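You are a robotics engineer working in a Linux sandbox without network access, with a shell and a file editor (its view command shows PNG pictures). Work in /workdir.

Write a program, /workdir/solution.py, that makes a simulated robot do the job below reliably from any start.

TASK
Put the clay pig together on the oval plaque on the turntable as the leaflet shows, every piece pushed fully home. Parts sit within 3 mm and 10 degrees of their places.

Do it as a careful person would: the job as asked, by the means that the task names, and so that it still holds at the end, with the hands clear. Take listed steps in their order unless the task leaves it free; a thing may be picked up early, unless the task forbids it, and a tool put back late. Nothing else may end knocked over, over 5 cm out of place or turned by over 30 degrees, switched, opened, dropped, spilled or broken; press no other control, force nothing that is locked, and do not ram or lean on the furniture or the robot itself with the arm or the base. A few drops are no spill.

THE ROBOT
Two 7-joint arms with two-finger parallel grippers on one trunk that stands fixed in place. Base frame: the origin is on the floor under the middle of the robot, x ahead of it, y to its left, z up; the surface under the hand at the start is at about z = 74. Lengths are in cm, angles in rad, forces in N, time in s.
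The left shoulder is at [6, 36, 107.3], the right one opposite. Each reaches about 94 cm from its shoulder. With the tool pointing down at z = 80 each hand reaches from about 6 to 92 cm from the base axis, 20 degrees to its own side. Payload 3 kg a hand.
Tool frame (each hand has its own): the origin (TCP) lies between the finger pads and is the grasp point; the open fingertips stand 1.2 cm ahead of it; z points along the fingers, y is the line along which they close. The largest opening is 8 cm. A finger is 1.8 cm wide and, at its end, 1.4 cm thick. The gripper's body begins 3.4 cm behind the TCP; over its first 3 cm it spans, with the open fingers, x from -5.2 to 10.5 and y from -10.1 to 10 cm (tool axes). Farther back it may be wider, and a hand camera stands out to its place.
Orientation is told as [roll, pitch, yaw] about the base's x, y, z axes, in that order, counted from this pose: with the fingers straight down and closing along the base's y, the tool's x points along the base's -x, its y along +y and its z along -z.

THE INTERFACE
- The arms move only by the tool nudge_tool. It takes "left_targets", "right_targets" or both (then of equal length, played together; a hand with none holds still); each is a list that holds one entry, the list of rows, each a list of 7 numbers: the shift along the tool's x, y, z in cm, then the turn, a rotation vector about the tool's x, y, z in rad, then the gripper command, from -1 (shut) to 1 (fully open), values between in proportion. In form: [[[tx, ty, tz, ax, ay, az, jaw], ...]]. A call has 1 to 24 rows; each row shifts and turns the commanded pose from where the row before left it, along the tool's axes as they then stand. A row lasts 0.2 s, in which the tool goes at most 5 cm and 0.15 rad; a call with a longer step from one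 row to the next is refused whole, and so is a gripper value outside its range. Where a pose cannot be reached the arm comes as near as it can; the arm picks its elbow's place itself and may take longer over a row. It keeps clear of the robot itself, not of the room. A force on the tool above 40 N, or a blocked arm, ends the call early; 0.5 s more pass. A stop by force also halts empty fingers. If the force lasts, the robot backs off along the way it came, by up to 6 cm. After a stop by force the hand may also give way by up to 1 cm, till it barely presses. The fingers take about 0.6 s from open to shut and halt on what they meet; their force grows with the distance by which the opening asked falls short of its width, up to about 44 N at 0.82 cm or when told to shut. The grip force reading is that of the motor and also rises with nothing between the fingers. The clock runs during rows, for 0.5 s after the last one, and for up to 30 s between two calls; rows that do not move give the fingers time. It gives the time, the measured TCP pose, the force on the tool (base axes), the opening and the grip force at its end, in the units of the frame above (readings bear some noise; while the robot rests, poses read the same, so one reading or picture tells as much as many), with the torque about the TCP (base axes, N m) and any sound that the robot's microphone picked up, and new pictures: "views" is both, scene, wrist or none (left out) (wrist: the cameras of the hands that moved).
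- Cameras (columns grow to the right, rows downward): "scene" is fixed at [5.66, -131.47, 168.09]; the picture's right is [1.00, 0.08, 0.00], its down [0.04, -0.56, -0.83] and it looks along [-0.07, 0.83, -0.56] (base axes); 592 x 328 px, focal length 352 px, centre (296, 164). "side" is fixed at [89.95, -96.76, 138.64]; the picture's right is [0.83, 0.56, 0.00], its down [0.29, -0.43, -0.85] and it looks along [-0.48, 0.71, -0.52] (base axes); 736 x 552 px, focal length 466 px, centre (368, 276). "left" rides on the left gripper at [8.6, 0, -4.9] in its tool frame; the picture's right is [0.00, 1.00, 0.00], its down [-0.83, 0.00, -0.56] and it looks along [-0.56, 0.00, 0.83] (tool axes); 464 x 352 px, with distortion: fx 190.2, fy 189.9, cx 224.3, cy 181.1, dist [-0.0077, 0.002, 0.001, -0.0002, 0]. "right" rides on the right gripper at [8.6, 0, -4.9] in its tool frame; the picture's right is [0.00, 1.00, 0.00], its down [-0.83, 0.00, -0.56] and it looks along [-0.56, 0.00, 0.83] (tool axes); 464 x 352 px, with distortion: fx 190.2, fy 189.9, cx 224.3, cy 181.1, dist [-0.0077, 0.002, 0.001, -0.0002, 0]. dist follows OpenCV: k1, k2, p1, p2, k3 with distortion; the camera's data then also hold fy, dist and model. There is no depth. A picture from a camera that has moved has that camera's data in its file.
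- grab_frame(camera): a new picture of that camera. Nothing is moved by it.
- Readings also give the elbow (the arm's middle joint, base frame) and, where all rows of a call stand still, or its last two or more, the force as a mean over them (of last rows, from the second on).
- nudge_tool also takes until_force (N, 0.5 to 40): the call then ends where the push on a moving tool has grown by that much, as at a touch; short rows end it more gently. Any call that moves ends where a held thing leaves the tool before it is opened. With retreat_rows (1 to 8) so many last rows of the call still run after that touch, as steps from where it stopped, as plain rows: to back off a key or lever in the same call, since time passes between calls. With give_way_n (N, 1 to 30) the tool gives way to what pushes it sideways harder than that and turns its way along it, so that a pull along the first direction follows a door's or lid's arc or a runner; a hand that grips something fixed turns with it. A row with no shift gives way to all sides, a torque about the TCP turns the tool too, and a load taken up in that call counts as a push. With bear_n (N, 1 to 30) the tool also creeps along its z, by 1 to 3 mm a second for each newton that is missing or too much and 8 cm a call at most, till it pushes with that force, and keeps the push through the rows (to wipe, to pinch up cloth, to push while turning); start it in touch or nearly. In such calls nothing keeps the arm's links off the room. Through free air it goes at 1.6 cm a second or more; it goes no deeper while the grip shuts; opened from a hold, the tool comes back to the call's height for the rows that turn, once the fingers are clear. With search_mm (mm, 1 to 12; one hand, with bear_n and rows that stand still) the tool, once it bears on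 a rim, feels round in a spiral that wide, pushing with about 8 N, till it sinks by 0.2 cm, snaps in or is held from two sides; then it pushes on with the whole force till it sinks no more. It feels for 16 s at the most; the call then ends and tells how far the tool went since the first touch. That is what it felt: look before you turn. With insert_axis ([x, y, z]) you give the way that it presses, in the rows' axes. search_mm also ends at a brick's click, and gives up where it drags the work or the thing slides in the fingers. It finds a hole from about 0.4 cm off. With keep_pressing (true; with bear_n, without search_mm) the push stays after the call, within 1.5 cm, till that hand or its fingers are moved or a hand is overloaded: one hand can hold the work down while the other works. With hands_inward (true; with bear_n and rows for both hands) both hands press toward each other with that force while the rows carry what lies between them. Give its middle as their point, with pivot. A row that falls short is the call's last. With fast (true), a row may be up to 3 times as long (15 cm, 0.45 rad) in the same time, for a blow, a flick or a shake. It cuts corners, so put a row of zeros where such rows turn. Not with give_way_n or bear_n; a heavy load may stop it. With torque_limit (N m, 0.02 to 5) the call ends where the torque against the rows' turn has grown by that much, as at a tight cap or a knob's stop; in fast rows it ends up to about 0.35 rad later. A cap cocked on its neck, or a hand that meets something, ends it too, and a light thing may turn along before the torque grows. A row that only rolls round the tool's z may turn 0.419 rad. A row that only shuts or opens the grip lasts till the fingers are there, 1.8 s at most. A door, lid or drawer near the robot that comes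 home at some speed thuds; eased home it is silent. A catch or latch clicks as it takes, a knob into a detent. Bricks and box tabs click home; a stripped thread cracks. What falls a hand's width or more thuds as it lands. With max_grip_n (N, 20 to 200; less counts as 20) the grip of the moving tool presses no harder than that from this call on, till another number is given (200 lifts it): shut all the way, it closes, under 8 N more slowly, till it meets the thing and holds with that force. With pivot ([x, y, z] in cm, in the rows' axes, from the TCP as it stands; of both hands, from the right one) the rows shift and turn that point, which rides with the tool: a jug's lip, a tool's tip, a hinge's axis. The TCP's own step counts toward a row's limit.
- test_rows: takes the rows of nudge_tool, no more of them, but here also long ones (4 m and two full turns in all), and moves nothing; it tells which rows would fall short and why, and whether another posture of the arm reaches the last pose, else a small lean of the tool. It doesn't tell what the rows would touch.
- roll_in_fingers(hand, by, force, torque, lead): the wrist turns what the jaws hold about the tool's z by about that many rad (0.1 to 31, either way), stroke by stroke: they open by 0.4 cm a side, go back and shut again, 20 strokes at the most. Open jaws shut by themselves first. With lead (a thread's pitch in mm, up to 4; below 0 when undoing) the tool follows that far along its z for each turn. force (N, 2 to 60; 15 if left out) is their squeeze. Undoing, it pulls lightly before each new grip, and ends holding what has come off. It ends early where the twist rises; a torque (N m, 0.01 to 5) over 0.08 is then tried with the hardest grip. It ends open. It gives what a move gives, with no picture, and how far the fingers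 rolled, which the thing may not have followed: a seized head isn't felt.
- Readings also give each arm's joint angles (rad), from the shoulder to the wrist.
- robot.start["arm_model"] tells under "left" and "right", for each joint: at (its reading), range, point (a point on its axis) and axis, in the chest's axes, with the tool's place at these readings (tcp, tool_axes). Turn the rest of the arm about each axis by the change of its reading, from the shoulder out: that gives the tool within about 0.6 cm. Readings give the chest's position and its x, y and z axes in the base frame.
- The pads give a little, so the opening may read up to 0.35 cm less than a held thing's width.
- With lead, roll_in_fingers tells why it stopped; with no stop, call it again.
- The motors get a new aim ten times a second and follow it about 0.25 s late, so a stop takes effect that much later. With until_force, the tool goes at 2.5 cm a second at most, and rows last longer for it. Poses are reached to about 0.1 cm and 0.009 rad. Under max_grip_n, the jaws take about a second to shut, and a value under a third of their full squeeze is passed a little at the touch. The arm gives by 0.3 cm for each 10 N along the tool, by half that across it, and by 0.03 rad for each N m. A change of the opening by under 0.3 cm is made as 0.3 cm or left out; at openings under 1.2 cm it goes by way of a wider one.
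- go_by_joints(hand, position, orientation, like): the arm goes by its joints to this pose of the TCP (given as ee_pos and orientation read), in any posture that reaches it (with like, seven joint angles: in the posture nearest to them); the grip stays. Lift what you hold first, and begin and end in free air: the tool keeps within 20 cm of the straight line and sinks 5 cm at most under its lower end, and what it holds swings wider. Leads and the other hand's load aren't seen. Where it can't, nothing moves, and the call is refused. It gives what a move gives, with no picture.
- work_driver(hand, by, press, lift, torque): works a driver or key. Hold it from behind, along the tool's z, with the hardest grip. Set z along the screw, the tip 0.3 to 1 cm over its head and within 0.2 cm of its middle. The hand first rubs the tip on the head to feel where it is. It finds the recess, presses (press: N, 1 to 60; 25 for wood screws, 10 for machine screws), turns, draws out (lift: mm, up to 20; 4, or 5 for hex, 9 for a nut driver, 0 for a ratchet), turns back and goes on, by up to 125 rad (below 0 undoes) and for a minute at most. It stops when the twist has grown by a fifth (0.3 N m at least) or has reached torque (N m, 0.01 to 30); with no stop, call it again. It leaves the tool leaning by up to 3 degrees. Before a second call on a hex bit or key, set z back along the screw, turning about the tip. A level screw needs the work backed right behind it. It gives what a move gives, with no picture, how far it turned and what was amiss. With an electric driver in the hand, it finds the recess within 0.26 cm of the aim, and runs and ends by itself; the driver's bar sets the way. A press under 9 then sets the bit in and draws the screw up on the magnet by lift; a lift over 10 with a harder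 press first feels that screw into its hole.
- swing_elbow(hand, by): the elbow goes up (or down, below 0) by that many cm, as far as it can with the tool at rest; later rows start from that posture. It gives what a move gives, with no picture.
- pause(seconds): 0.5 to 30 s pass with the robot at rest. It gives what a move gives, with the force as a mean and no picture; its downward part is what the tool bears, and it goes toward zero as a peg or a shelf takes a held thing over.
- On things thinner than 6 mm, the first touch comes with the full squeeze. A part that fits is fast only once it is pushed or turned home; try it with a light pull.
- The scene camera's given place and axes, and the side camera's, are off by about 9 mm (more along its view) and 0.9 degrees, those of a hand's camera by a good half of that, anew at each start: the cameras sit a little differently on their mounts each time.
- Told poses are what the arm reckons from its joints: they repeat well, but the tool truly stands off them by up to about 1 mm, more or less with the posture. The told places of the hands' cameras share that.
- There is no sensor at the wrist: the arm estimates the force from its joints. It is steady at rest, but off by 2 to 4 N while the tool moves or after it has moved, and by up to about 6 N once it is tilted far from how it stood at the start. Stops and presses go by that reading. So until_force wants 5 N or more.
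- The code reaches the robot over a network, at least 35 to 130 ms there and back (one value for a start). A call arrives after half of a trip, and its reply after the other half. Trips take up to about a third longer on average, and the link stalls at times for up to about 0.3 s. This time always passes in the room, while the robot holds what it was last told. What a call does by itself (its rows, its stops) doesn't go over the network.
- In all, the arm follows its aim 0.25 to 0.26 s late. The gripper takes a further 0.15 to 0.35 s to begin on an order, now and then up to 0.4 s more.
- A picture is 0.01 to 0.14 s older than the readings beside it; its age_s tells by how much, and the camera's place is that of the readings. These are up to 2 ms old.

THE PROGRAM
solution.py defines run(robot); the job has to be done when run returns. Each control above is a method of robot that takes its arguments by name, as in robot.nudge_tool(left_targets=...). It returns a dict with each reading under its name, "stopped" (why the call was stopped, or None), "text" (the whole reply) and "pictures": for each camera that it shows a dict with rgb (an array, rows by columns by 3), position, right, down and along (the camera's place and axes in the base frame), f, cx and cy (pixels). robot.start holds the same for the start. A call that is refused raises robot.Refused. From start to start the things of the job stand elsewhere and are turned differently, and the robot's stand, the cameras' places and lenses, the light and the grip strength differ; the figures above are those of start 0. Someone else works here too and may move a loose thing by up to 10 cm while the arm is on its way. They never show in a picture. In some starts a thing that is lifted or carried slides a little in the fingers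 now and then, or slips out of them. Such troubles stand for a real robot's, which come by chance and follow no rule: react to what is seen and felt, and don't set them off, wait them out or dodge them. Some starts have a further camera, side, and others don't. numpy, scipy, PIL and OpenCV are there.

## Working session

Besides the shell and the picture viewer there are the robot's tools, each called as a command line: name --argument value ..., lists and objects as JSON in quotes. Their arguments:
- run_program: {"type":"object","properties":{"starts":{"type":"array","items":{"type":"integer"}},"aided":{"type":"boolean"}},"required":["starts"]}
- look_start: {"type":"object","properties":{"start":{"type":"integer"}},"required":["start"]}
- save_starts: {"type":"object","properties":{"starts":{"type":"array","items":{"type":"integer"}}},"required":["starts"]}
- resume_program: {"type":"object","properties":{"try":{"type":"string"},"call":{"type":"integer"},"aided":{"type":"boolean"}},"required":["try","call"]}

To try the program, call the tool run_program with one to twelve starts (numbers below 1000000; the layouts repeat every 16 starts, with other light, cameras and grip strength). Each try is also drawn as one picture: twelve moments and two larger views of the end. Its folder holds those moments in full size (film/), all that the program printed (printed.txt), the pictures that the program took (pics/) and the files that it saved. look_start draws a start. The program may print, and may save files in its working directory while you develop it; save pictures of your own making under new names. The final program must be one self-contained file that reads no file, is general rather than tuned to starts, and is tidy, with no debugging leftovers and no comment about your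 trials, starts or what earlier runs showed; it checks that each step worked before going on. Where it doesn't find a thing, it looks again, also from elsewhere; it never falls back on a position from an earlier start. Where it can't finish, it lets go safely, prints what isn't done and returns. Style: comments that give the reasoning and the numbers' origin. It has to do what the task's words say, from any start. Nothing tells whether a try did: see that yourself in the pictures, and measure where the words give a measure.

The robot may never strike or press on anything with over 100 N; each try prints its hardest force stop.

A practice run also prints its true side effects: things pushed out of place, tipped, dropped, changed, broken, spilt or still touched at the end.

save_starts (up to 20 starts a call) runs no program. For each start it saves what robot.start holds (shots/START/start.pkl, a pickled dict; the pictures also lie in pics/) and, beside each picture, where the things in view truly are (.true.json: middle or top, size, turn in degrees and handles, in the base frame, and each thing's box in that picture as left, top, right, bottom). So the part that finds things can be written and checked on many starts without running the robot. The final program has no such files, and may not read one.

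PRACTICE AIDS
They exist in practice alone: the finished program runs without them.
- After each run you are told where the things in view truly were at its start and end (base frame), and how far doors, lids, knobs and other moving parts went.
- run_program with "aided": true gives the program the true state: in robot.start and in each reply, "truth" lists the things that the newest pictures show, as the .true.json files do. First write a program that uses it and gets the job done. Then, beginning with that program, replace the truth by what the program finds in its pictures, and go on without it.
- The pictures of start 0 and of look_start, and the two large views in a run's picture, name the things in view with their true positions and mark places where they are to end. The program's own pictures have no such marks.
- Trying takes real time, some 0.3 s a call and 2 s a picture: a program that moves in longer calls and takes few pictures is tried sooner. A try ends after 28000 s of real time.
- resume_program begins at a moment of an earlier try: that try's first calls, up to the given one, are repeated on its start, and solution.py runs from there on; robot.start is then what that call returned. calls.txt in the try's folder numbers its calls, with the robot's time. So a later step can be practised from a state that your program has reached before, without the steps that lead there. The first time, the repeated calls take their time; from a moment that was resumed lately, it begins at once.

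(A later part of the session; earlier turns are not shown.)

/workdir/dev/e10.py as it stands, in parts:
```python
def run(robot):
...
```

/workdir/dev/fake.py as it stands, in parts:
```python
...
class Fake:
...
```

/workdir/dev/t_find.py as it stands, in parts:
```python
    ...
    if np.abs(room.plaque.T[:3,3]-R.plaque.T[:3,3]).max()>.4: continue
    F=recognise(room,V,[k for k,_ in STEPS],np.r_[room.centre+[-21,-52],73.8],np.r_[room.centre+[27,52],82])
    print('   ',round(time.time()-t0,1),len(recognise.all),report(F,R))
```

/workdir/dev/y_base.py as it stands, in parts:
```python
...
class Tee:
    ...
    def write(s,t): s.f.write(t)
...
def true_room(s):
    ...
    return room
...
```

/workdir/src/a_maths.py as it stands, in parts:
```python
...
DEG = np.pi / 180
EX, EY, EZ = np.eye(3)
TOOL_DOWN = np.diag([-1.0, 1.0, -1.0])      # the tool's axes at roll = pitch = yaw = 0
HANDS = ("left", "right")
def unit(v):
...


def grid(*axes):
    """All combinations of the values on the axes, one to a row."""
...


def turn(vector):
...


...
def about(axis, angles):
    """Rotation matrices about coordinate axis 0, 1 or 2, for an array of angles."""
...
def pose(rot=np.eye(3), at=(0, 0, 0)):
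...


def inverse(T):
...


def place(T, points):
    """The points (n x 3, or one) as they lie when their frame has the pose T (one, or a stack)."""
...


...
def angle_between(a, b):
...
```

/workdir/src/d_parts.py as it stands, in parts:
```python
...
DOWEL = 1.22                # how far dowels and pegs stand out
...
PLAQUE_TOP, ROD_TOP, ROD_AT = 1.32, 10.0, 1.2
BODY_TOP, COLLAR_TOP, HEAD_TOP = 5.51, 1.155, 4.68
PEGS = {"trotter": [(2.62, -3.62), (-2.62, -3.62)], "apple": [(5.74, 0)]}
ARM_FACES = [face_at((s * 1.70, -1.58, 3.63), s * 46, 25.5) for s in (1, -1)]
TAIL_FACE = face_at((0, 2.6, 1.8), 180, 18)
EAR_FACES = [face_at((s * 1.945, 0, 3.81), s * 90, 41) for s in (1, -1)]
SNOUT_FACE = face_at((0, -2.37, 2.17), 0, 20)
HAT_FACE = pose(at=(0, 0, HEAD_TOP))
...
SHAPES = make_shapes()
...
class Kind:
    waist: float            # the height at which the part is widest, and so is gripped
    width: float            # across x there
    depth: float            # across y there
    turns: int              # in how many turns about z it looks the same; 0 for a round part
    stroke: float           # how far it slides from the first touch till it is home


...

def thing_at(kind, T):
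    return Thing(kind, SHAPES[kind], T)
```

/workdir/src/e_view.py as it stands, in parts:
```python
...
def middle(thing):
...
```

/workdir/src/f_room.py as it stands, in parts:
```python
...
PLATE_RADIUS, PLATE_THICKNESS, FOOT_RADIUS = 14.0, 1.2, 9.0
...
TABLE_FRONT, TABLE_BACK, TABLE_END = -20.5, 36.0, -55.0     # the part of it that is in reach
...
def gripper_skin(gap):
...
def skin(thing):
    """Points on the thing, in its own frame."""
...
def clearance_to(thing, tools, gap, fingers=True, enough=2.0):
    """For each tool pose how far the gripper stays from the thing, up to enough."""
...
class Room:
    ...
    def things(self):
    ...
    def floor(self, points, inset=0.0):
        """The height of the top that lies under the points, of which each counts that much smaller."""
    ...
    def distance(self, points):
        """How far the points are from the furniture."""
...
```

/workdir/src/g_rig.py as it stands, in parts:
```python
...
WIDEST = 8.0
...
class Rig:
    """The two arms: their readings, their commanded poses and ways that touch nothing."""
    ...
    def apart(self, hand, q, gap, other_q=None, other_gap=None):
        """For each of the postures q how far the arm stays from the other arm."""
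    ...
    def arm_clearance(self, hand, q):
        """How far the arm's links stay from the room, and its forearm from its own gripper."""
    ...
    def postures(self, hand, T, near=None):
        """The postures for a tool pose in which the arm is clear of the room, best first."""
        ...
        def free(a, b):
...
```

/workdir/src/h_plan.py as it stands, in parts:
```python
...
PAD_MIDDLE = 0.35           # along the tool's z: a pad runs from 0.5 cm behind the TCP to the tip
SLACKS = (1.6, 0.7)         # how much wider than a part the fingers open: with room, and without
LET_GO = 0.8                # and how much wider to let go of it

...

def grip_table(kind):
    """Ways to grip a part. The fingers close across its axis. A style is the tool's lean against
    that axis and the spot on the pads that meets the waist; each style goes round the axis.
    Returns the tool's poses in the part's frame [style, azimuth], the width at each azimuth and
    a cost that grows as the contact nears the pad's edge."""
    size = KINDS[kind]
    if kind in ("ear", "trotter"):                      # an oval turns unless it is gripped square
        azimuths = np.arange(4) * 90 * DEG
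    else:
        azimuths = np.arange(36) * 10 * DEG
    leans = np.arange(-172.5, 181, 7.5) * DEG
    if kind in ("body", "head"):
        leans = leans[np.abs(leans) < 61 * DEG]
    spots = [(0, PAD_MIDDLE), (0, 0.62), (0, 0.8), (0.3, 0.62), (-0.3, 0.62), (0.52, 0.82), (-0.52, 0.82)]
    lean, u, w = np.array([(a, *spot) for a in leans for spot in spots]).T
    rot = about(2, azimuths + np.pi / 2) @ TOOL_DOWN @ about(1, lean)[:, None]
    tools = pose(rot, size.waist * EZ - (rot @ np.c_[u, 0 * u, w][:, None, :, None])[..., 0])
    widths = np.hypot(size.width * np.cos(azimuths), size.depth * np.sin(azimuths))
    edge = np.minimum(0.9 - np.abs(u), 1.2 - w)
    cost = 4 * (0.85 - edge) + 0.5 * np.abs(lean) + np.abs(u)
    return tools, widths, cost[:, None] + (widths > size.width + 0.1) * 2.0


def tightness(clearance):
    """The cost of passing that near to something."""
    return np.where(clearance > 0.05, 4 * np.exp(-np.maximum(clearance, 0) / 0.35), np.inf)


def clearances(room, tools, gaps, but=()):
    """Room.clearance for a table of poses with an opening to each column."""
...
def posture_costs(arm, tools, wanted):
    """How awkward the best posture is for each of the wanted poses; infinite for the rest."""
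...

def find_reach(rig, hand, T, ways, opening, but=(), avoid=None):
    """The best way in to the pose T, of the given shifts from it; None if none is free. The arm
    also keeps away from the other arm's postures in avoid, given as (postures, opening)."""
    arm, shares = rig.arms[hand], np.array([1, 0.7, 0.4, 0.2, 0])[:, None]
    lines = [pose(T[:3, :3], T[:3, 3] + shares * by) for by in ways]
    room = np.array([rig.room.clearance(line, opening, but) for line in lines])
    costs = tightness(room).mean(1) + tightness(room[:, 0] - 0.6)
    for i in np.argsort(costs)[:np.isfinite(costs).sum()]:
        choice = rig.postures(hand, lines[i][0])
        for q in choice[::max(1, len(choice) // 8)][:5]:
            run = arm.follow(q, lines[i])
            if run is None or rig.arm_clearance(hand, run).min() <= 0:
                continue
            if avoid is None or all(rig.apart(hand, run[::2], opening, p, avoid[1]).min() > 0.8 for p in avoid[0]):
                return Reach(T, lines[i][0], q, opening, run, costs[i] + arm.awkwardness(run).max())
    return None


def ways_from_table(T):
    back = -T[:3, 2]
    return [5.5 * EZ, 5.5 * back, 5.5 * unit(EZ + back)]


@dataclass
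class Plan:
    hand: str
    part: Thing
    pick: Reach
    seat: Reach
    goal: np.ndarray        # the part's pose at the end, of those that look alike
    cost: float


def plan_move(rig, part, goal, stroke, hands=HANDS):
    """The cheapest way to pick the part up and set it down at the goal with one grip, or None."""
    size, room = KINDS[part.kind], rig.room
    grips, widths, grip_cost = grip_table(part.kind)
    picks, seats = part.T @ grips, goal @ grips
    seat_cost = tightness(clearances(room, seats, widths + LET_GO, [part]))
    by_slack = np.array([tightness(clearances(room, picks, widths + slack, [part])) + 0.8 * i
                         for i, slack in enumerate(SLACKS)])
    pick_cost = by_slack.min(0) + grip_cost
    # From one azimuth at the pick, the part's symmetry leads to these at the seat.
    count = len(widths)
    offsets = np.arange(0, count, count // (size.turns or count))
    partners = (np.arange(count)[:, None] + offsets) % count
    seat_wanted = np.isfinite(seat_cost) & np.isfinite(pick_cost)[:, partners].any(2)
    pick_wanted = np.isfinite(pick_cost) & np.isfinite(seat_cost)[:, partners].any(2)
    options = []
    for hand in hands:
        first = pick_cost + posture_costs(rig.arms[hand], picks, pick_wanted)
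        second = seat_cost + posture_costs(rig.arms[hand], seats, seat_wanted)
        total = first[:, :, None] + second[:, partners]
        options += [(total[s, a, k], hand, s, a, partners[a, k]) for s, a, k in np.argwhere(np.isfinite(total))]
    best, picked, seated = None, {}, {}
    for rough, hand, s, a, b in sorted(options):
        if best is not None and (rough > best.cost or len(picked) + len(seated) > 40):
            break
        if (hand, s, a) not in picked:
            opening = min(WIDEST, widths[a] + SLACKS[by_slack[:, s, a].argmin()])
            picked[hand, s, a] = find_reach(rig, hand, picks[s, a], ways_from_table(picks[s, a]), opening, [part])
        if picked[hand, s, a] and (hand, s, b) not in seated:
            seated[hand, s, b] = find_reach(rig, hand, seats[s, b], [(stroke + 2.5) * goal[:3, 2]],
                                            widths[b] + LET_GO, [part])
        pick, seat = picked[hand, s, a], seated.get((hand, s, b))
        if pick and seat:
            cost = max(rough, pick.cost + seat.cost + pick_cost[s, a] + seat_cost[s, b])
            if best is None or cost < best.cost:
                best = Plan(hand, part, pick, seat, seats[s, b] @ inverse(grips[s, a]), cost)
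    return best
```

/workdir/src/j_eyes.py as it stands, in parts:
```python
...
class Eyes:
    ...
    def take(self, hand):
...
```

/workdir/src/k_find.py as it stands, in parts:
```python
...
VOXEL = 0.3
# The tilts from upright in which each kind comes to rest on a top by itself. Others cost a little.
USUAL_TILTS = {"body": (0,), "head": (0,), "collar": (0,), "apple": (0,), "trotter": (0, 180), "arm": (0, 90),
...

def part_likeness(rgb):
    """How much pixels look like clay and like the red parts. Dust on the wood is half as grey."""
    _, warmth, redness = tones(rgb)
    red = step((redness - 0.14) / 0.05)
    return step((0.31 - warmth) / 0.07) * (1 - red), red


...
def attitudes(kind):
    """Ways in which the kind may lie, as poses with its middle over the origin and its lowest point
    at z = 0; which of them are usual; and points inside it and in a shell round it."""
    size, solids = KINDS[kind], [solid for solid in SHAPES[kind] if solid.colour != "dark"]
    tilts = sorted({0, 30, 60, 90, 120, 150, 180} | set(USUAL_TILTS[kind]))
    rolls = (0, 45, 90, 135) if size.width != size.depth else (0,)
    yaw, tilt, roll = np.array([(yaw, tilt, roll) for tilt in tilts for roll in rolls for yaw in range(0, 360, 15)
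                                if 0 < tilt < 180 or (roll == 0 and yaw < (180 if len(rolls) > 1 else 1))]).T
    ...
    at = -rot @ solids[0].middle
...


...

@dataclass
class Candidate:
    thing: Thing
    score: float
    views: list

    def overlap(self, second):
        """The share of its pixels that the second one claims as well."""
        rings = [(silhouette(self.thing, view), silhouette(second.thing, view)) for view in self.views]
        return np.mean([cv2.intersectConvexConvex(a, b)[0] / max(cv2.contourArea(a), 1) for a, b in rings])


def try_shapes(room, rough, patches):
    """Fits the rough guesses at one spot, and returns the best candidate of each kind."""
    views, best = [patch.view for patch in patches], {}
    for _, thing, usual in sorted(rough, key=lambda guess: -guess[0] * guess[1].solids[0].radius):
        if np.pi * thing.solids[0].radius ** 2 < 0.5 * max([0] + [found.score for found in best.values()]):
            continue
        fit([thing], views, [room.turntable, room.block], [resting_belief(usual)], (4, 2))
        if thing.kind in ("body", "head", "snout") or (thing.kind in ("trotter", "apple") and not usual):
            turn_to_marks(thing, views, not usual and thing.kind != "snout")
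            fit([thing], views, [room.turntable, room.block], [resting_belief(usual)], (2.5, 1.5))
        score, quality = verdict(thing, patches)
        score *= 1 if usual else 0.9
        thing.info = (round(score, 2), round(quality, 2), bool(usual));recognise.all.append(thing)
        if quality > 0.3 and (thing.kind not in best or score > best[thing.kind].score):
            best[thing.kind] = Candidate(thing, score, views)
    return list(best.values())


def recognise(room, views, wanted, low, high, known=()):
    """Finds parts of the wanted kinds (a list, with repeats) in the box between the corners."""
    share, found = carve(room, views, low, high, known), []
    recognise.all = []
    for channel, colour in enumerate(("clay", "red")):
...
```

```bash
cd /workdir; export OPENBLAS_NUM_THREADS=1
python3 - <<'E'
s=open('src/d_parts.py').read()
a=s.index('@dataclass\nclass Kind');b=s.index('def thing_at')
s=s[:a]+'''@dataclass
class Kind:
    waist: float            # the height at which the part is widest, and so is gripped
    width: float            # across x there
    depth: float            # across y there
    turns: int              # in how many turns about z it looks the same; 0 for a round part
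    stroke: float           # how far it slides from the first touch till it is home
    tilts: tuple            # degrees from upright at which it rests on a top; the first is the handiest


KINDS = {
    "body": Kind(2.9, 5.5, 5.5, 1, ROD_TOP - PLAQUE_TOP, (0,)),
    "apple": Kind(1.35, 2.6, 2.6, 0, 1.27, (0,)),
    "trotter": Kind(1.0, 2.35, 3.2, 1, 1.27, (0, 180)),
    "arm": Kind(1.5, 1.68, 1.68, 0, DOWEL, (90, 0)),
    "collar": Kind(0.6, 4.1, 4.1, 0, ROD_TOP - PLAQUE_TOP - BODY_TOP, (0,)),
    "tail": Kind(1.15, 1.35, 1.35, 0, DOWEL, (90, 0)),
    "head": Kind(2.15, 5.35, 5.35, 1, ROD_TOP - PLAQUE_TOP - BODY_TOP - COLLAR_TOP, (0,)),
    "snout": Kind(0.73, 2.25, 2.25, 2, DOWEL, (90, 0, 180)),
    "ear": Kind(0.95, 2.13, 1.2, 2, DOWEL, (90, 0)),
    "hat": Kind(0.6, 1.8, 1.8, 0, DOWEL, (106, 0)),
}

# The leaflet's order: each part's kind, the part that takes it, and its place on that one.
STEPS = ([("body", "plaque", pose(at=(0, ROD_AT, PLAQUE_TOP)))]
         + [(kind, "plaque", pose(at=(*at, PLAQUE_TOP))) for kind in ("apple", "trotter") for at in PEGS[kind]]
         + [("arm", "body", face) for face in ARM_FACES]
         + [("collar", "plaque", pose(at=(0, ROD_AT, PLAQUE_TOP + BODY_TOP))), ("tail", "body", TAIL_FACE),
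            ("head", "plaque", pose(at=(0, ROD_AT, PLAQUE_TOP + BODY_TOP + COLLAR_TOP))),
            ("snout", "head", SNOUT_FACE)]
         + [("ear", "head", face) for face in EAR_FACES] + [("hat", "head", HAT_FACE)])


'''+s[b:]
open('src/d_parts.py','w').write(s)
s=open('src/k_find.py').read()
a=s.index('# The tilts from upright');b=s.index('\n\ndef part_likeness')
s=s[:a]+s[b:]
s=s.replace('USUAL_TILTS[kind]','size.tilts')
open('src/k_find.py','w').write(s)
s=open('dev/t_find.py').read().replace('[k for k,_ in STEPS]','[k[0] for k in STEPS]');open('dev/t_find.py','w').write(s)

s=open('src/h_plan.py').read()
a=s.index('def grip_table');b=s.index('def tightness')
s=s[:a]+'''def grip_styles(upright, contacts, leans):
    """Grips from tool axes [azimuth] and the points midway between the two contacts. A style is a
    lean about the closing line and the spot on the pads that meets the contacts. Returns the tool's
    poses [style, azimuth] and a cost to each style that grows as the spot nears the pad's edge."""
    spots = [(0, PAD_MIDDLE), (0, 0.62), (0, 0.8), (0.3, 0.62), (-0.3, 0.62), (0.52, 0.82), (-0.52, 0.82)]
    lean, u, w = np.array([(a * DEG, *spot) for a in leans for spot in spots]).T
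    rot = upright @ about(1, lean)[:, None]
    tools = pose(rot, contacts - (rot @ np.c_[u, 0 * u, w][:, None, :, None])[..., 0])
    edge = np.minimum(0.9 - np.abs(u), 1.2 - w)
    return tools, (4 * (0.85 - edge) + 0.5 * np.abs(lean) + np.abs(u))[:, None]


def square_grips(kind):
    """Grips for fitting a part, in its own frame: the fingers close across its axis, at its waist.
    Returns the tool's poses [style, azimuth], the width at each azimuth and the costs."""
    size = KINDS[kind]
    azimuths = np.arange(0, 360, 10 if size.width == size.depth else 90) * DEG      # an oval only square
    leans = np.arange(-60, 61, 7.5) if size.width > 5 else np.arange(-172.5, 181, 7.5)
    tools, cost = grip_styles(about(2, azimuths + np.pi / 2) @ TOOL_DOWN, size.waist * EZ, leans)
    widths = np.hypot(size.width * np.cos(azimuths), size.depth * np.sin(azimuths))
    return tools, widths, cost + (widths > size.width + 0.1) * 2.0


def carrying_grips(part):
    """Grips that only have to carry a part, in the base frame: any two opposite spots of its clay, or
    of the whole of it, will do if the line between them is within the pads' friction (25 degrees)."""
    azimuth, slope = grid(np.arange(0, 360, 10), [0, -20, 20]).T * DEG
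    upright = np.tile(about(2, azimuth) @ about(0, slope) @ TOOL_DOWN, (2, 1, 1))
    closing, ends = upright[:, :, 1], []
    whole = place(part.T, np.concatenate([solid.points for solid in part.solids]))
    for sign in (1, -1):
        along = sign * closing @ whole.T
        along[:len(slope), len(part.solids[0].points):] = -np.inf
        weights = np.exp((along - along.max(1, keepdims=True)) / 0.02)
        ends.append(weights @ whole / weights.sum(1, keepdims=True))
    skew = angle_between(ends[0] - ends[1], closing)
    keep = skew < 25 * DEG
    keep[len(slope):] &= np.linalg.norm(np.subtract(*np.split(ends[0] - ends[1], 2)), axis=1) > 0.1
    first, second = ends[0][keep], ends[1][keep]
    tools, cost = grip_styles(upright[keep], (first + second) / 2, np.arange(-45, 46, 9))
    widths = np.ceil(np.sum((first - second) * closing[keep], 1) * 10) / 10
    cost = cost + 5 * skew[keep] + 3 * np.abs(np.tile(slope, 2)[keep]) + 0.3 * widths
    for end in (first, second):
        x, _, z = np.moveaxis((inverse(tools) @ np.c_[end, np.ones(len(end))][..., None])[..., :3, 0], -1, 0)
        cost[(np.abs(x) > 0.8) | (z > 1.05) | (z < -0.4)] = np.inf
    for column, width in enumerate(widths):         # nor may the dowel be in the fingers' way
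        cost[clearance_to(part, tools[:, column], width + 0.3) < 0, column] = np.inf
    return tools, widths, cost


'''+s[b:]
s=s.replace('grip_table(part.kind)','square_grips(part.kind)')
s=s.replace('''def find_reach(rig, hand, T, ways, opening, but=(), avoid=None):
    """The best way in to the pose T, of the given shifts from it; None if none is free. The arm
    also keeps away from the other arm's postures in avoid, given as (postures, opening)."""''','''def find_reach(rig, hand, T, ways, opening, but=()):
    """The best way in to the pose T, of the given shifts from it; None if none is free."""''')
s=s.replace('''            if run is None or rig.arm_clearance(hand, run).min() <= 0:
                continue
            if avoid is None or all(rig.apart(hand, run[::2], opening, p, avoid[1]).min() > 0.8 for p in avoid[0]):
''','''            if run is not None and rig.arm_clearance(hand, run).min() > 0:
''')
s=s.replace('''def ways_from_table(T):
    back = -T[:3, 2]
    return [5.5 * EZ, 5.5 * back, 5.5 * unit(EZ + back)]
''','''def ways_from_table(T):
    """Up, back along the fingers, between these two, or along the pads."""
    back, along = -T[:3, 2], T[:3, 0]
    return [5.5 * unit(by) for by in (EZ, back, EZ + back, back + 0.5 * along, back - 0.5 * along) if unit(by)[2] > 0.4]


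def pick_costs(room, part, tools, widths):
    """For a table of grips on a part that lies in the room: their costs, and how wide to open."""
    by_slack = np.array([tightness(clearances(room, tools, widths + slack, [part])) + 0.8 * i
                         for i, slack in enumerate(SLACKS)])
    return by_slack.min(0), np.minimum(widths + np.take(SLACKS, by_slack.argmin(0)), WIDEST)
''')
s=s.replace('''    by_slack = np.array([tightness(clearances(room, picks, widths + slack, [part])) + 0.8 * i
                         for i, slack in enumerate(SLACKS)])
    pick_cost = by_slack.min(0) + grip_cost
''','''    pick_cost, openings = pick_costs(room, part, picks, widths)
    pick_cost += grip_cost
''')
s=s.replace('''            opening = min(WIDEST, widths[a] + SLACKS[by_slack[:, s, a].argmin()])
            picked[hand, s, a] = find_reach(rig, hand, picks[s, a], ways_from_table(picks[s, a]), opening, [part])
''','''            picked[hand, s, a] = find_reach(rig, hand, picks[s, a], ways_from_table(picks[s, a]), openings[s, a], [part])
''')
s=s.replace('''    goal: np.ndarray        # the part's pose at the end, of those that look alike
''','''    width: float
''').replace("Plan(hand, part, pick, seat, seats[s, b] @ inverse(grips[s, a]), cost)","Plan(hand, part, pick, seat, widths[a], cost)")
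s=s.replace("def plan_move(rig, part, goal, stroke, hands=HANDS):","def plan_move(rig, part, goal, hands=HANDS):").replace("(stroke + 2.5)","(size.stroke + STAND_OFF)")
s=s.replace("LET_GO = 0.8 ","STAND_OFF = 2.0             # from a seat's entry to the first touch\nLET_GO = 0.8 ")
s+='''

def unhandiness(kind, rot):
    """How far parts with these axes are from lying in the handiest way; an ear also has to lie flat."""
    size = KINDS[kind]
    off = np.abs(np.arccos(np.clip(rot[..., 2, 2], -1, 1)) - size.tilts[0] * DEG)
    return off + (size.width > size.depth) * np.abs(np.arcsin(np.clip(rot[..., 2, 0], -1, 1)))


def free_spots(room, part):
    """Level places on the table, the board or the block with room all round, and their costs."""
    spots = grid(np.arange(TABLE_FRONT + 9, TABLE_BACK - 9, 2.0), np.arange(TABLE_END + 9, 44, 2.0), [0])
    spots[:, :2] += room.centre
    spots[:, 2] = room.floor(spots)
    spots = spots[(room.floor(spots, 4) == room.floor(spots, -4)) & (room.distance(spots + 6 * EZ) > 4.5)]
    gaps = [np.linalg.norm(spots[:, :2] - room.centre, axis=1) - PLATE_RADIUS - 2]
    gaps += [np.linalg.norm(spots - middle(thing), axis=1) - thing.solids[0].radius
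             for thing in room.loose if thing is not part]
    gap = np.min(gaps, 0) - part.solids[0].radius
    return spots[gap > 2], (6 * np.exp(-gap / 3) + np.linalg.norm(spots - middle(part), axis=1) / 15)[gap > 2]


def find_rest(rig, hand, part, held, rot, opening):
    """A way to put down the part, which has the pose held in the tool's frame, on a free spot, with
    the tool's axes rot but turned about the vertical as is best."""
    spots, costs = free_spots(rig.room, part)
    spots, costs = spots[np.argsort(costs)[:60:3]], np.sort(costs)[:60:3]
    rots = about(2, np.arange(0, 360, 30) * DEG) @ rot
    points = place(pose(rots) @ held, skin(part))
    tools = pose(rots, spots[:, None] - np.c_[points.mean(1)[:, :2], points[..., 2].min(1)])
    costs = costs[:, None] + tightness(clearances(rig.room, tools, np.full(len(rots), opening), [part]))
    costs += posture_costs(rig.arms[hand], tools, np.isfinite(costs))
    for i in np.argsort(costs, None)[:min(8, np.isfinite(costs).sum())]:
        reach = find_reach(rig, hand, tools.reshape(-1, 4, 4)[i], [5 * EZ], opening, [part])
        if reach:
            return reach
    return None


def tippings(kind, tools, held, opening):
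    """For grips on a part, which has the poses held in the tools' frames: the tools' axes after the
    turn about the closing line that best lays it on a top, and how unhandy it then is."""
    leans = np.arange(-99, 100, 4.5) * DEG
    rot = tools[:, None, :3, :3] @ about(1, leans)
    points = np.concatenate([solid.points for solid in SHAPES[kind]])[::3]
    lowest = (rot[..., 2, :] @ np.swapaxes(place(held, points), 1, 2)).min(-1)
    room = (rot[..., 2, :] @ gripper_skin(opening).T).min(-1) - lowest
    cost = np.where(room > 0.12, unhandiness(kind, rot @ held[:, None, :3, :3]) + 0.05 * np.abs(leans), np.inf)
    return rot[np.arange(len(rot)), cost.argmin(1)], cost.min(1)


def plan_shift(rig, part):
    """A way to move the part to a free spot, turned as far toward its handiest way of lying as the
    hand can turn without touching the top; None if there is none."""
    tools, widths, grip_cost = carrying_grips(part)
    costs, openings = pick_costs(rig.room, part, tools, widths)
    options = np.argwhere(np.isfinite(costs + grip_cost))
    costs, helds = (costs + grip_cost)[tuple(options.T)], inverse(tools[tuple(options.T)]) @ part.T
    rots = np.zeros((len(options), 3, 3))
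    for some in np.array_split(np.arange(len(options)), len(options) // 100 + 1) if len(options) else ():
        rots[some], unhandy = tippings(part.kind, tools[tuple(options[some].T)], helds[some], widths.max() + LET_GO)
        costs[some] += 12 * unhandy
    hands = sorted(HANDS, key=lambda hand: np.linalg.norm(rig.arms[hand].shoulder - middle(part)))
    tries = 0
    for i in np.argsort(costs)[:min(600, np.isfinite(costs).sum())]:
        s, a = options[i]
        for hand in hands:
            if tries < 6 and len(rig.postures(hand, tools[s, a])):
                pick = find_reach(rig, hand, tools[s, a], ways_from_table(tools[s, a]), openings[s, a], [part])
                rest = pick and find_rest(rig, hand, part, helds[i], rots[i], widths[a] + LET_GO)
                tries += bool(pick)
                if rest:
                    return Plan(hand, part, pick, rest, widths[a], costs[i])
    return None
'''
open('src/h_plan.py','w').write(s)
E
cat > dev/plan_all.py <<'E'
exec(open('/workdir/dev/env.py').read())
def desc(p):
    G=inverse(p.part.T)@p.pick.T;ax=G[2,:3];c=place(inverse(G),KINDS[p.part.kind].waist*EZ)
    el=lambda T:f"el{np.degrees(np.arcsin(-T[2,2])):3.0f} az{np.degrees(np.arctan2(T[1,2],T[0,2])):4.0f} cam{np.degrees(np.arctan2(T[1,0],T[0,0])):4.0f}"
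    return f"{p.hand[0]} {p.cost:5.1f} phi {np.degrees(np.arctan2(ax[0],-ax[2])):4.0f} w {p.width:.1f} uw {c[0]:5.2f} {c[2]:4.2f} op {p.pick.opening:.1f} pick {el(p.pick.T)} {p.pick.cost:4.1f} seat {el(p.seat.T)} {p.seat.cost:4.1f}"
def settle(p):
    T=p.seat.T@inverse(p.pick.T)@p.part.T;k=p.part.kind;tilt=np.degrees(np.arccos(T[2,2]))
    rest=min({'trotter':(0,90,180),'snout':(90,180)}.get(k,KINDS[k].tilts[:1]),key=lambda r:abs(r-tilt));c=place(T,p.part.solids[0].middle)
    ax=unit(np.cross(EZ,T[:3,2])+1e-9*EX);R=turn(ax*(rest-tilt)*DEG)@T[:3,:3];T=pose(R,c-R@p.part.solids[0].middle)
    T[2,3]+=room.floor(c)-place(T,skin(p.part))[:,2].min();p.part.T=T
    return f'tilt {tilt:.0f} at {c[:2]-room.centre}'
if __name__=='__main__':
  for s in map(int,[a for a in sys.argv[1:] if a!='-v']):
    rig=Rig(Fake(s));room=rig.room=true_room(s);out=[];t00=time.time()
    for t in room.loose:
        if t.kind=='trotter' and abs(t.T[2,2])<.1: m=middle(t);t.T=t.T@pose(about(2,np.pi/2))
    for kind,host,rel in STEPS:
        goal=[t for t in room.things() if t.kind==host][0].T@rel;parts=[p for p in room.loose if p.kind==kind]
        if not parts: print(kind,'missing');continue
        for attempt in range(4):
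            t=time.time();plans=[p for p in [plan_move(rig,p,goal) for p in parts] if p]
            p=min(plans,key=lambda p:p.cost) if plans else None
            if p: break
            for part in parts+sorted([o for o in room.loose if o not in parts],key=lambda o:np.linalg.norm(middle(o)-middle(parts[0])))[:2]:
                t=time.time();q=plan_shift(rig,part)
                if q: print(f"  {s} {kind}: shift {part.kind} {time.time()-t:.1f}s from {middle(part)[:2]-room.centre} tilt {np.degrees(np.arccos(part.T[2,2])):.0f}",desc(q)[:66],settle(q));break
                print(f'  {s} no shift',part.kind,middle(part)[:2]-room.centre)
            else: break
        part=p.part if p else parts[0]
        if '-v' in sys.argv or not p: print(f"{kind:8s}{time.time()-t:4.1f}s tilt {np.degrees(np.arccos(part.T[2,2])):3.0f}",desc(p) if p else f'NONE {part.T[:2,3]-room.centre}')
        out.append(f'{kind[:2]} {p.hand[0]}{p.cost:.0f}' if p else kind+' NONE')
        room.loose.remove(part);room.built.append(thing_at(kind,goal))
    print(s,f'{time.time()-t00:.0f}s',' '.join(out))
E
(python3 dev/plan_all.py 0 1 2 3 > /tmp/a.txt 2>&1 &) ; python3 dev/plan_all.py 4 5 6 7; sleep 15; cat /tmp/a.txt
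```

```text
  4 arm: shift arm 0.5s from [ 15.04 -27.86] tilt 89 r   4.8 phi  -94 w 3.2 uw  0.83 0.80 op 4.8 pick el 81 az   0 cam  tilt 90 at [  0.61 -29.67]
  4 no shift collar [14.9 11.1]
  4 no shift snout [16.9 -3.9]
  4 collar: shift head 1.4s from [ 7.08 34.  ] tilt 0 l   1.7 phi    0 w 5.5 uw -0.00 0.35 op 7.1 pick el 90 az   0 cam  tilt 0 at [ 6.48 34.  ]
  4 no shift collar [14.9 11.1]
  4 no shift snout [16.9 -3.9]
  4 collar: shift head 1.5s from [ 6.48 34.  ] tilt 0 l   1.7 phi    0 w 5.5 uw  0.00 0.35 op 7.1 pick el 90 az   0 cam  tilt 0 at [ 6.52 34.  ]
  4 no shift collar [14.9 11.1]
  4 no shift snout [16.9 -3.9]
  4 collar: shift head 1.5s from [ 6.52 34.  ] tilt 0 l   1.7 phi    0 w 5.5 uw  0.00 0.35 op 7.1 pick el 90 az   0 cam- tilt 0 at [ 6.51 33.98]
  4 no shift collar [14.9 11.1]
  4 no shift snout [16.9 -3.9]
  4 collar: shift head 1.5s from [ 6.51 33.98] tilt 0 l   1.7 phi    0 w 5.5 uw -0.00 0.35 op 7.1 pick el 90 az   0 cam  tilt 0 at [ 6.48 34.  ]
collar   1.5s tilt   0 NONE [14.9 11.1]
  4 tail: shift tail 0.5s from [ 12.56 -32.12] tilt 90 r   4.6 phi   90 w 3.5 uw  0.38 0.80 op 5.1 pick el 90 az   0 cam  tilt 90 at [  2.43 -32.4 ]
  4 tail: shift tail 0.4s from [  2.43 -32.4 ] tilt 90 r   4.9 phi   90 w 3.5 uw  0.38 0.80 op 5.1 pick el 90 az   0 cam  tilt 90 at [  2.43 -32.4 ]
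  4 tail: shift tail 0.4s from [  2.43 -32.4 ] tilt 90 r   4.9 phi  -90 w 3.5 uw -0.38 0.80 op 5.1 pick el 90 az   0 cam  tilt 90 at [  2.88 -31.86]
  4 tail: shift tail 0.4s from [  2.88 -31.86] tilt 90 r   4.9 phi   90 w 3.5 uw  0.38 0.80 op 5.1 pick el 90 az   0 cam  tilt 90 at [  2.43 -32.4 ]
tail     0.4s tilt  90 NONE [  2.61 -31.32]
  4 no shift snout [16.9 -3.9]
  4 snout: shift ear 0.3s from [ 17.  -20.3] tilt 0 r  16.9 phi   27 w 2.1 uw -0.49 0.76 op 3.7 pick el 63 az -40 cam  tilt 54 at [ -1.14 -28.3 ]
  4 no shift snout [16.9 -3.9]
  4 snout: shift hat 0.2s from [  9.6 -22.5] tilt 0 r  13.9 phi   -9 w 1.8 uw -0.56 0.56 op 3.4 pick el 81 az 170 cam  tilt 58 at [ 20.31 -46.06]
  4 no shift snout [16.9 -3.9]
  4 snout: shift ear 0.5s from [ -1.14 -28.3 ] tilt 90 r   6.3 phi  -90 w 4.0 uw -0.52 0.82 op 5.6 pick el 90 az   0 cam  tilt 90 at [ -1.4  -27.42]
  4 no shift snout [16.9 -3.9]
  4 snout: shift ear 0.5s from [ -1.4  -27.42] tilt 90 r   5.7 phi  -90 w 2.2 uw -0.07 0.80 op 3.8 pick el 90 az   0 cam- tilt 90 at [ -1.4  -27.42]
snout    0.5s tilt   0 NONE [16.9 -3.9]
  4 ear: shift ear 0.4s from [ -1.4  -27.42] tilt 90 r   5.7 phi  -90 w 2.2 uw -0.07 0.80 op 3.8 pick el 90 az   0 cam- tilt 90 at [ -1.4  -27.42]
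  4 ear: shift ear 0.5s from [ -1.4  -27.42] tilt 90 r   5.7 phi  -90 w 2.2 uw -0.07 0.80 op 3.8 pick el 90 az   0 cam- tilt 90 at [ -1.4  -27.42]
  4 ear: shift ear 0.4s from [ -1.4  -27.42] tilt 90 r   5.7 phi  -90 w 2.2 uw -0.07 0.80 op 3.8 pick el 90 az   0 cam- tilt 90 at [ -1.4  -27.42]
  4 ear: shift ear 0.4s from [ -1.4  -27.42] tilt 90 r   5.7 phi  -90 w 2.2 uw -0.07 0.80 op 3.8 pick el 90 az   0 cam- tilt 90 at [ -1.4  -27.42]
ear      0.4s tilt  90 NONE [ -1.63 -28.76]
  4 hat: shift hat 0.5s from [ 20.31 -46.06] tilt 106 r   4.0 phi   79 w 1.8 uw  0.78 0.77 op 3.4 pick el 63 az  20 cam- tilt 106 at [ 20.29 -46.07]
  4 hat: shift hat 0.5s from [ 20.29 -46.07] tilt 106 r   4.0 phi   79 w 1.8 uw  0.78 0.77 op 3.4 pick el 63 az  20 cam- tilt 106 at [ 20.29 -46.07]
  4 hat: shift hat 0.5s from [ 20.29 -46.07] tilt 106 r   4.0 phi   79 w 1.8 uw  0.78 0.77 op 3.4 pick el 63 az  20 cam- tilt 106 at [ 20.29 -46.07]
  4 hat: shift hat 0.5s from [ 20.29 -46.07] tilt 106 r   4.0 phi   79 w 1.8 uw  0.78 0.77 op 3.4 pick el 63 az  20 cam- tilt 106 at [ 20.29 -46.07]
hat      0.5s tilt 106 NONE [ 21.37 -45.68]
4 53s bo l5 ap l3 tr l5 tr l6 ar r10 ar r10 collar NONE tail NONE he l0 snout NONE ea r11 ear NONE hat NONE
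  5 trotter: shift trotter 0.5s from [-14.2  14. ] tilt 0 l   4.2 phi    0 w 3.3 uw  0.00 0.78 op 4.9 pick el 90 az   0 cam  tilt 0 at [-11.5  22. ]
  5 trotter: shift trotter 0.4s from [10.8 13.5] tilt 0 l   4.6 phi    9 w 3.3 uw  0.00 0.78 op 4.9 pick el 81 az-140 cam- tilt 0 at [10.5 22. ]
  5 tail: shift tail 0.4s from [ 11.59 -34.11] tilt 90 r   3.9 phi   90 w 1.4 uw -0.38 0.80 op 3.0 pick el 90 az   0 cam  tilt 90 at [  2.1  -25.93]
  5 tail: shift tail 0.4s from [  2.1  -25.93] tilt 90 r   4.2 phi  -90 w 1.4 uw  0.38 0.80 op 3.0 pick el 90 az   0 cam  tilt 90 at [  0.19 -27.74]
  5 tail: shift tail 0.5s from [  0.19 -27.74] tilt 90 r   4.2 phi   90 w 1.4 uw -0.38 0.80 op 3.0 pick el 90 az   0 cam  tilt 90 at [  0.36 -27.62]
  5 tail: shift tail 0.5s from [  0.36 -27.62] tilt 90 r   4.2 phi   90 w 1.4 uw -0.38 0.80 op 3.0 pick el 90 az   0 cam  tilt 90 at [  0.36 -27.62]
tail     0.5s tilt  90 NONE [  0.74 -28.65]
  5 ear: shift ear 0.3s from [-10.86 -23.71] tilt 90 r   5.6 phi   90 w 4.0 uw  0.03 0.80 op 5.6 pick el 90 az   0 cam  tilt 90 at [ -4.04 -26.24]
  5 ear: shift ear 0.3s from [ 10.34 -21.12] tilt 90 r   6.8 phi   90 w 2.7 uw -0.52 0.80 op 4.3 pick el 90 az   0 cam  tilt 90 at [  0.47 -26.59]
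5 27s bo l4 ap l3 tr l5 tr l6 ar r8 ar r8 co l6 tail NONE he l1 sn l6 ea r11 ea r11 ha r5
  6 arm: shift arm 0.5s from [ 11.96 -19.68] tilt 89 r   5.0 phi  -88 w 3.1 uw  0.46 0.63 op 4.7 pick el 90 az   0 cam  tilt 89 at [  0.26 -30.25]
  6 ear: shift ear 0.3s from [-11.18 -32.42] tilt 90 r   5.9 phi  -90 w 2.2 uw -0.57 0.82 op 3.8 pick el 90 az   0 cam  tilt 90 at [ -3.   -32.31]
6 22s bo l4 ap l3 tr l5 tr l6 ar r8 ar r8 co l6 ta r9 he l1 sn r6 ea r10 ea r10 ha r5
  7 trotter: shift trotter 0.5s from [-14.2  14.4] tilt 0 l   4.2 phi    9 w 2.4 uw  0.00 0.77 op 4.0 pick el 81 az -10 cam  tilt 0 at [-11.5  26. ]
  7 arm: shift arm 0.3s from [-10.78 -21.37] tilt 89 r   7.4 phi  -74 w 4.3 uw  0.47 0.81 op 5.9 pick el 81 az  10 cam  tilt 90 at [  0.49 -31.65]
  7 tail: shift tail 0.3s from [-11.23 -29.59] tilt 90 r   5.1 phi   90 w 2.6 uw -0.48 0.82 op 4.2 pick el 90 az   0 cam  tilt 90 at [ -3.1  -32.03]
  7 tail: shift tail 0.4s from [ -3.1  -32.03] tilt 90 r   5.0 phi  -90 w 3.5 uw -0.42 0.80 op 5.1 pick el 90 az   0 cam  tilt 90 at [ -3.83 -31.77]
  7 tail: shift tail 0.4s from [ -3.83 -31.77] tilt 90 r   5.0 phi   90 w 3.5 uw  0.42 0.80 op 5.1 pick el 90 az   0 cam  tilt 90 at [ -3.14 -31.82]
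  7 tail: shift tail 0.4s from [ -3.14 -31.82] tilt 90 r   5.0 phi  -90 w 3.5 uw -0.42 0.80 op 5.1 pick el 90 az   0 cam  tilt 90 at [ -3.83 -31.77]
tail     0.4s tilt  90 NONE [ -2.93 -32.38]
  7 no shift ear [  8.89 -20.49]
  7 ear: shift ear 0.4s from [ 10.17 -25.53] tilt 90 r   6.2 phi   90 w 2.9 uw -0.49 0.80 op 3.6 pick el 90 az   0 cam  tilt 90 at [ 21.07 -30.15]
  7 no shift ear [  8.89 -20.49]
  7 ear: shift hat 0.2s from [ -1.3 -18.4] tilt 0 r  16.0 phi   36 w 1.8 uw -0.36 0.61 op 3.4 pick el 54 az  90 cam  tilt 54 at [ -3.31 -28.01]
  7 no shift ear [  8.89 -20.49]
  7 ear: shift hat 0.5s from [ -3.31 -28.01] tilt 106 r   2.7 phi  106 w 1.8 uw  0.25 0.69 op 3.4 pick el 90 az   0 cam  tilt 106 at [ -3.61 -27.8 ]
  7 no shift ear [  8.89 -20.49]
  7 ear: shift hat 0.5s from [ -3.61 -27.8 ] tilt 106 r   2.7 phi -106 w 1.8 uw -0.25 0.69 op 3.4 pick el 90 az   0 cam  tilt 106 at [ -3.69 -27.88]
  7 no shift ear [  8.89 -20.49]
  7 ear: shift hat 0.5s from [ -3.69 -27.88] tilt 106 r   2.7 phi  106 w 1.8 uw  0.25 0.69 op 3.4 pick el 90 az   0 cam  tilt 106 at [ -3.61 -27.8 ]
ear      0.5s tilt  90 NONE [  8.91 -21.85]
  7 hat: shift hat 0.5s from [ -3.61 -27.8 ] tilt 106 r   2.7 phi -106 w 1.8 uw -0.25 0.69 op 3.4 pick el 90 az   0 cam  tilt 106 at [ -3.69 -27.88]
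  7 hat: shift hat 0.5s from [ -3.69 -27.88] tilt 106 r   2.7 phi  106 w 1.8 uw  0.25 0.69 op 3.4 pick el 90 az   0 cam  tilt 106 at [ -3.61 -27.8 ]
  7 hat: shift hat 0.5s from [ -3.61 -27.8 ] tilt 106 r   2.7 phi -106 w 1.8 uw -0.25 0.69 op 3.4 pick el 90 az   0 cam  tilt 106 at [ -3.69 -27.88]
  7 hat: shift hat 0.5s from [ -3.69 -27.88] tilt 106 r   2.7 phi -106 w 1.8 uw -0.25 0.69 op 3.4 pick el 90 az   0 cam  tilt 106 at [ -3.69 -27.88]
hat      0.5s tilt 106 NONE [ -2.69 -28.46]
7 33s bo l4 ap l4 tr l6 tr l6 ar l9 ar r10 co l6 tail NONE he l0 sn r8 ea r10 ear NONE hat NONE
  0 no shift trotter [14.6  8.4]
  0 trotter: shift collar 0.3s from [ 8.6 15. ] tilt 0 l   6.6 phi    9 w 4.2 uw -0.52 0.82 op 5.8 pick el 81 az-110 cam- tilt 0 at [10.5  21.99]
  0 no shift trotter [14.6  8.4]
  0 no shift tail [14.98 -3.02]
  0 trotter: shift collar 0.4s from [10.5  21.99] tilt 0 l   5.3 phi    0 w 4.2 uw -0.00 0.80 op 5.8 pick el 90 az   0 cam  tilt 0 at [10.5  22.01]
  0 no shift trotter [14.6  8.4]
  0 no shift tail [14.98 -3.02]
  0 trotter: shift collar 0.4s from [10.5  22.01] tilt 0 l   5.3 phi    0 w 4.2 uw -0.00 0.80 op 5.8 pick el 90 az   0 cam  tilt 0 at [10.49 22.  ]
  0 no shift trotter [14.6  8.4]
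  0 no shift tail [14.98 -3.02]
  0 trotter: shift collar 0.4s from [10.49 22.  ] tilt 0 l   5.3 phi   -0 w 4.2 uw  0.00 0.80 op 5.8 pick el 90 az   0 cam  tilt 0 at [10.51 22.  ]
trotter  0.4s tilt   0 NONE [14.6  8.4]
  0 no shift tail [14.98 -3.02]
  0 tail: shift ear 0.4s from [ 10.78 -36.58] tilt 90 r   5.4 phi   90 w 2.2 uw -0.45 0.82 op 3.8 pick el 90 az   0 cam  tilt 90 at [  2.37 -30.57]
  0 no shift tail [14.98 -3.02]
  0 tail: shift ear 0.5s from [  2.37 -30.57] tilt 90 r   4.9 phi  -90 w 2.2 uw -0.07 0.80 op 3.8 pick el 90 az   0 cam  tilt 90 at [  2.67 -30.56]
  0 no shift tail [14.98 -3.02]
  0 tail: shift ear 0.5s from [  2.67 -30.56] tilt 90 r   4.9 phi   90 w 2.2 uw  0.07 0.80 op 3.8 pick el 90 az   0 cam  tilt 90 at [  2.93 -30.4 ]
  0 no shift tail [14.98 -3.02]
  0 tail: shift ear 0.5s from [  2.93 -30.4 ] tilt 90 r   4.9 phi   90 w 2.2 uw  0.07 0.80 op 3.8 pick el 90 az   0 cam  tilt 90 at [  2.93 -30.4 ]
tail     0.5s tilt  90 NONE [16.02 -3.38]
  0 snout: shift snout 0.5s from [-13.9 -22.8] tilt 180 r  10.1 phi -135 w 2.3 uw -0.55 0.85 op 3.9 pick el 45 az -20 cam  tilt 108 at [ -3.67 -23.93]
0 29s bo l4 ap l3 tr l5 trotter NONE ar l3 ar r9 co l6 tail NONE he l1 sn r7 ea r10 ea r10 ha r5
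  1 trotter: shift trotter 0.6s from [-19.11  19.12] tilt 148 l  21.2 phi  121 w 2.4 uw  0.02 0.63 op 3.1 pick el 63 az -60 cam  tilt 72 at [-3.58 23.95]
  1 trotter: shift trotter 0.9s from [-3.58 23.95] tilt 90 l  10.3 phi   81 w 2.5 uw  0.09 0.33 op 4.1 pick el 81 az  50 cam- tilt 37 at [-1.56 24.02]
  1 trotter: shift trotter 0.7s from [-1.56 24.02] tilt 0 l   3.5 phi    0 w 3.3 uw  0.00 0.60 op 4.9 pick el 90 az   0 cam  tilt 0 at [-1.5 26. ]
  1 tail: shift tail 0.4s from [ 11.25 -26.02] tilt 90 r   3.9 phi   90 w 1.4 uw -0.38 0.80 op 3.0 pick el 90 az   0 cam  tilt 90 at [ 20.1  -32.07]
  1 tail: shift tail 0.4s from [ 20.1  -32.07] tilt 90 r   4.2 phi  -90 w 1.4 uw  0.38 0.80 op 3.0 pick el 90 az   0 cam  tilt 90 at [ 20.64 -31.62]
  1 tail: shift tail 0.4s from [ 20.64 -31.62] tilt 90 r   4.2 phi  -90 w 1.4 uw  0.38 0.80 op 3.0 pick el 90 az   0 cam- tilt 90 at [ 20.64 -31.62]
  1 tail: shift tail 0.4s from [ 20.64 -31.62] tilt 90 r   4.2 phi  -90 w 1.4 uw  0.38 0.80 op 3.0 pick el 90 az   0 cam- tilt 90 at [ 20.64 -31.62]
tail     0.4s tilt  90 NONE [ 20.27 -32.65]
  1 ear: shift ear 0.4s from [ 11.49 -22.05] tilt 90 r   6.3 phi   90 w 2.3 uw  0.02 0.80 op 3.9 pick el 90 az   0 cam  tilt 90 at [ 20.17 -27.52]
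  1 ear: shift ear 0.4s from [ 20.17 -27.52] tilt 90 r   5.4 phi  -90 w 2.9 uw  0.49 0.80 op 4.5 pick el 90 az   0 cam- tilt 90 at [ 19.97 -27.75]
  1 ear: shift ear 0.4s from [ 19.97 -27.75] tilt 90 r   5.4 phi  -90 w 2.9 uw  0.49 0.80 op 4.5 pick el 90 az   0 cam  tilt 90 at [ 19.97 -27.75]
  1 ear: shift ear 0.4s from [ 19.97 -27.75] tilt 90 r   5.4 phi  -90 w 2.9 uw  0.49 0.80 op 4.5 pick el 90 az   0 cam  tilt 90 at [ 19.97 -27.75]
ear      0.4s tilt  90 NONE [ 21.2  -28.32]
1 32s bo l4 ap l3 tr l5 tr l6 ar l3 ar r3 co r6 tail NONE he l1 sn l6 ea r10 ear NONE ha r5
  2 trotter: shift trotter 0.6s from [20.3 26.8] tilt 180 l  26.2 phi  153 w 2.4 uw  0.01 0.82 op 4.0 pick el 63 az -90 cam  tilt 99 at [20.5 25.9]
  2 trotter: shift trotter 0.7s from [20.5 25.9] tilt 90 l   9.2 phi   81 w 2.4 uw  0.06 0.34 op 4.0 pick el 81 az 100 cam  tilt 33 at [22.49 23.95]
  2 no shift arm [-12.35 -37.18]
  2 no shift ear [-13.01 -33.54]
  2 arm: shift tail 0.5s from [-15.35 -33.96] tilt 90 r   4.8 phi  -90 w 3.5 uw -0.43 0.80 op 5.1 pick el 90 az   0 cam  tilt 90 at [ -1.47 -32.4 ]
  2 arm: shift arm 0.5s from [-12.35 -37.18] tilt 89 r   5.5 phi   88 w 3.0 uw -0.02 0.80 op 4.6 pick el 90 az   0 cam  tilt 89 at [  2.63 -24.32]
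  2 tail: shift tail 0.4s from [ -1.47 -32.4 ] tilt 90 r   5.1 phi  -90 w 3.5 uw -0.43 0.80 op 5.1 pick el 90 az   0 cam  tilt 90 at [ -1.33 -31.63]
  2 tail: shift tail 0.4s from [ -1.33 -31.63] tilt 90 r   5.1 phi   90 w 3.5 uw  0.43 0.80 op 5.1 pick el 90 az   0 cam  tilt 90 at [ -1.87 -31.83]
  2 tail: shift tail 0.4s from [ -1.87 -31.83] tilt 90 r   5.1 phi   90 w 3.5 uw  0.43 0.80 op 5.1 pick el 90 az   0 cam  tilt 90 at [ -1.27 -32.33]
  2 tail: shift tail 0.5s from [ -1.27 -32.33] tilt 90 r   5.1 phi  -90 w 3.5 uw -0.43 0.80 op 5.1 pick el 90 az   0 cam  tilt 90 at [ -1.33 -31.63]
tail     0.5s tilt  90 NONE [ -1.79 -32.63]
  2 ear: shift ear 0.3s from [-10.83 -24.19] tilt 90 r   6.1 phi  -90 w 4.0 uw -0.55 0.82 op 5.6 pick el 90 az   0 cam- tilt 90 at [ -3.09 -27.58]
2 29s bo l4 ap l3 tr l5 tr l7 ar r9 ar r7 co l6 tail NONE he l1 sn r6 ea r11 ea r11 ha r5
  3 trotter: shift trotter 0.3s from [22.05 15.02] tilt 90 l  20.0 phi  -99 w 3.2 uw -0.40 0.64 op 4.8 pick el 81 az   0 cam  tilt 74 at [20.55 25.92]
  3 trotter: shift trotter 0.7s from [20.55 25.92] tilt 90 l  12.0 phi   72 w 3.2 uw  0.09 0.59 op 4.8 pick el 72 az  90 cam  tilt 34 at [20.55 25.96]
  3 arm: shift arm 0.3s from [  1.81 -17.32] tilt 89 r   6.4 phi   79 w 3.0 uw -0.02 0.80 op 4.6 pick el 81 az  80 cam- tilt 89 at [  0.33 -27.7 ]
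  3 tail: shift tail 0.4s from [  8.18 -39.38] tilt 90 r   4.6 phi   90 w 3.5 uw  0.38 0.80 op 5.1 pick el 90 az   0 cam  tilt 90 at [ 20.9  -39.93]
  3 tail: shift tail 0.4s from [ 20.9  -39.93] tilt 90 r   5.1 phi   90 w 2.6 uw -0.48 0.82 op 4.2 pick el 90 az   0 cam  tilt 90 at [ 20.43 -39.6 ]
  3 tail: shift tail 0.4s from [ 20.43 -39.6 ] tilt 90 r   4.9 phi   90 w 3.5 uw  0.38 0.80 op 5.1 pick el 90 az   0 cam  tilt 90 at [ 20.9  -39.93]
  3 tail: shift tail 0.4s from [ 20.9  -39.93] tilt 90 r   5.1 phi   90 w 2.6 uw -0.48 0.82 op 4.2 pick el 90 az   0 cam  tilt 90 at [ 20.43 -39.6 ]
tail     0.4s tilt  90 NONE [ 20.63 -40.68]
  3 ear: shift ear 0.4s from [ 13.34 -17.99] tilt 90 r   5.6 phi   90 w 2.2 uw  0.58 0.82 op 3.8 pick el 90 az   0 cam  tilt 90 at [  2.9  -28.43]
3 26s bo l4 ap l3 tr l7 tr l6 ar r8 ar r8 co l6 tail NONE he l1 sn r6 ea r11 ea r10 ha r5
```

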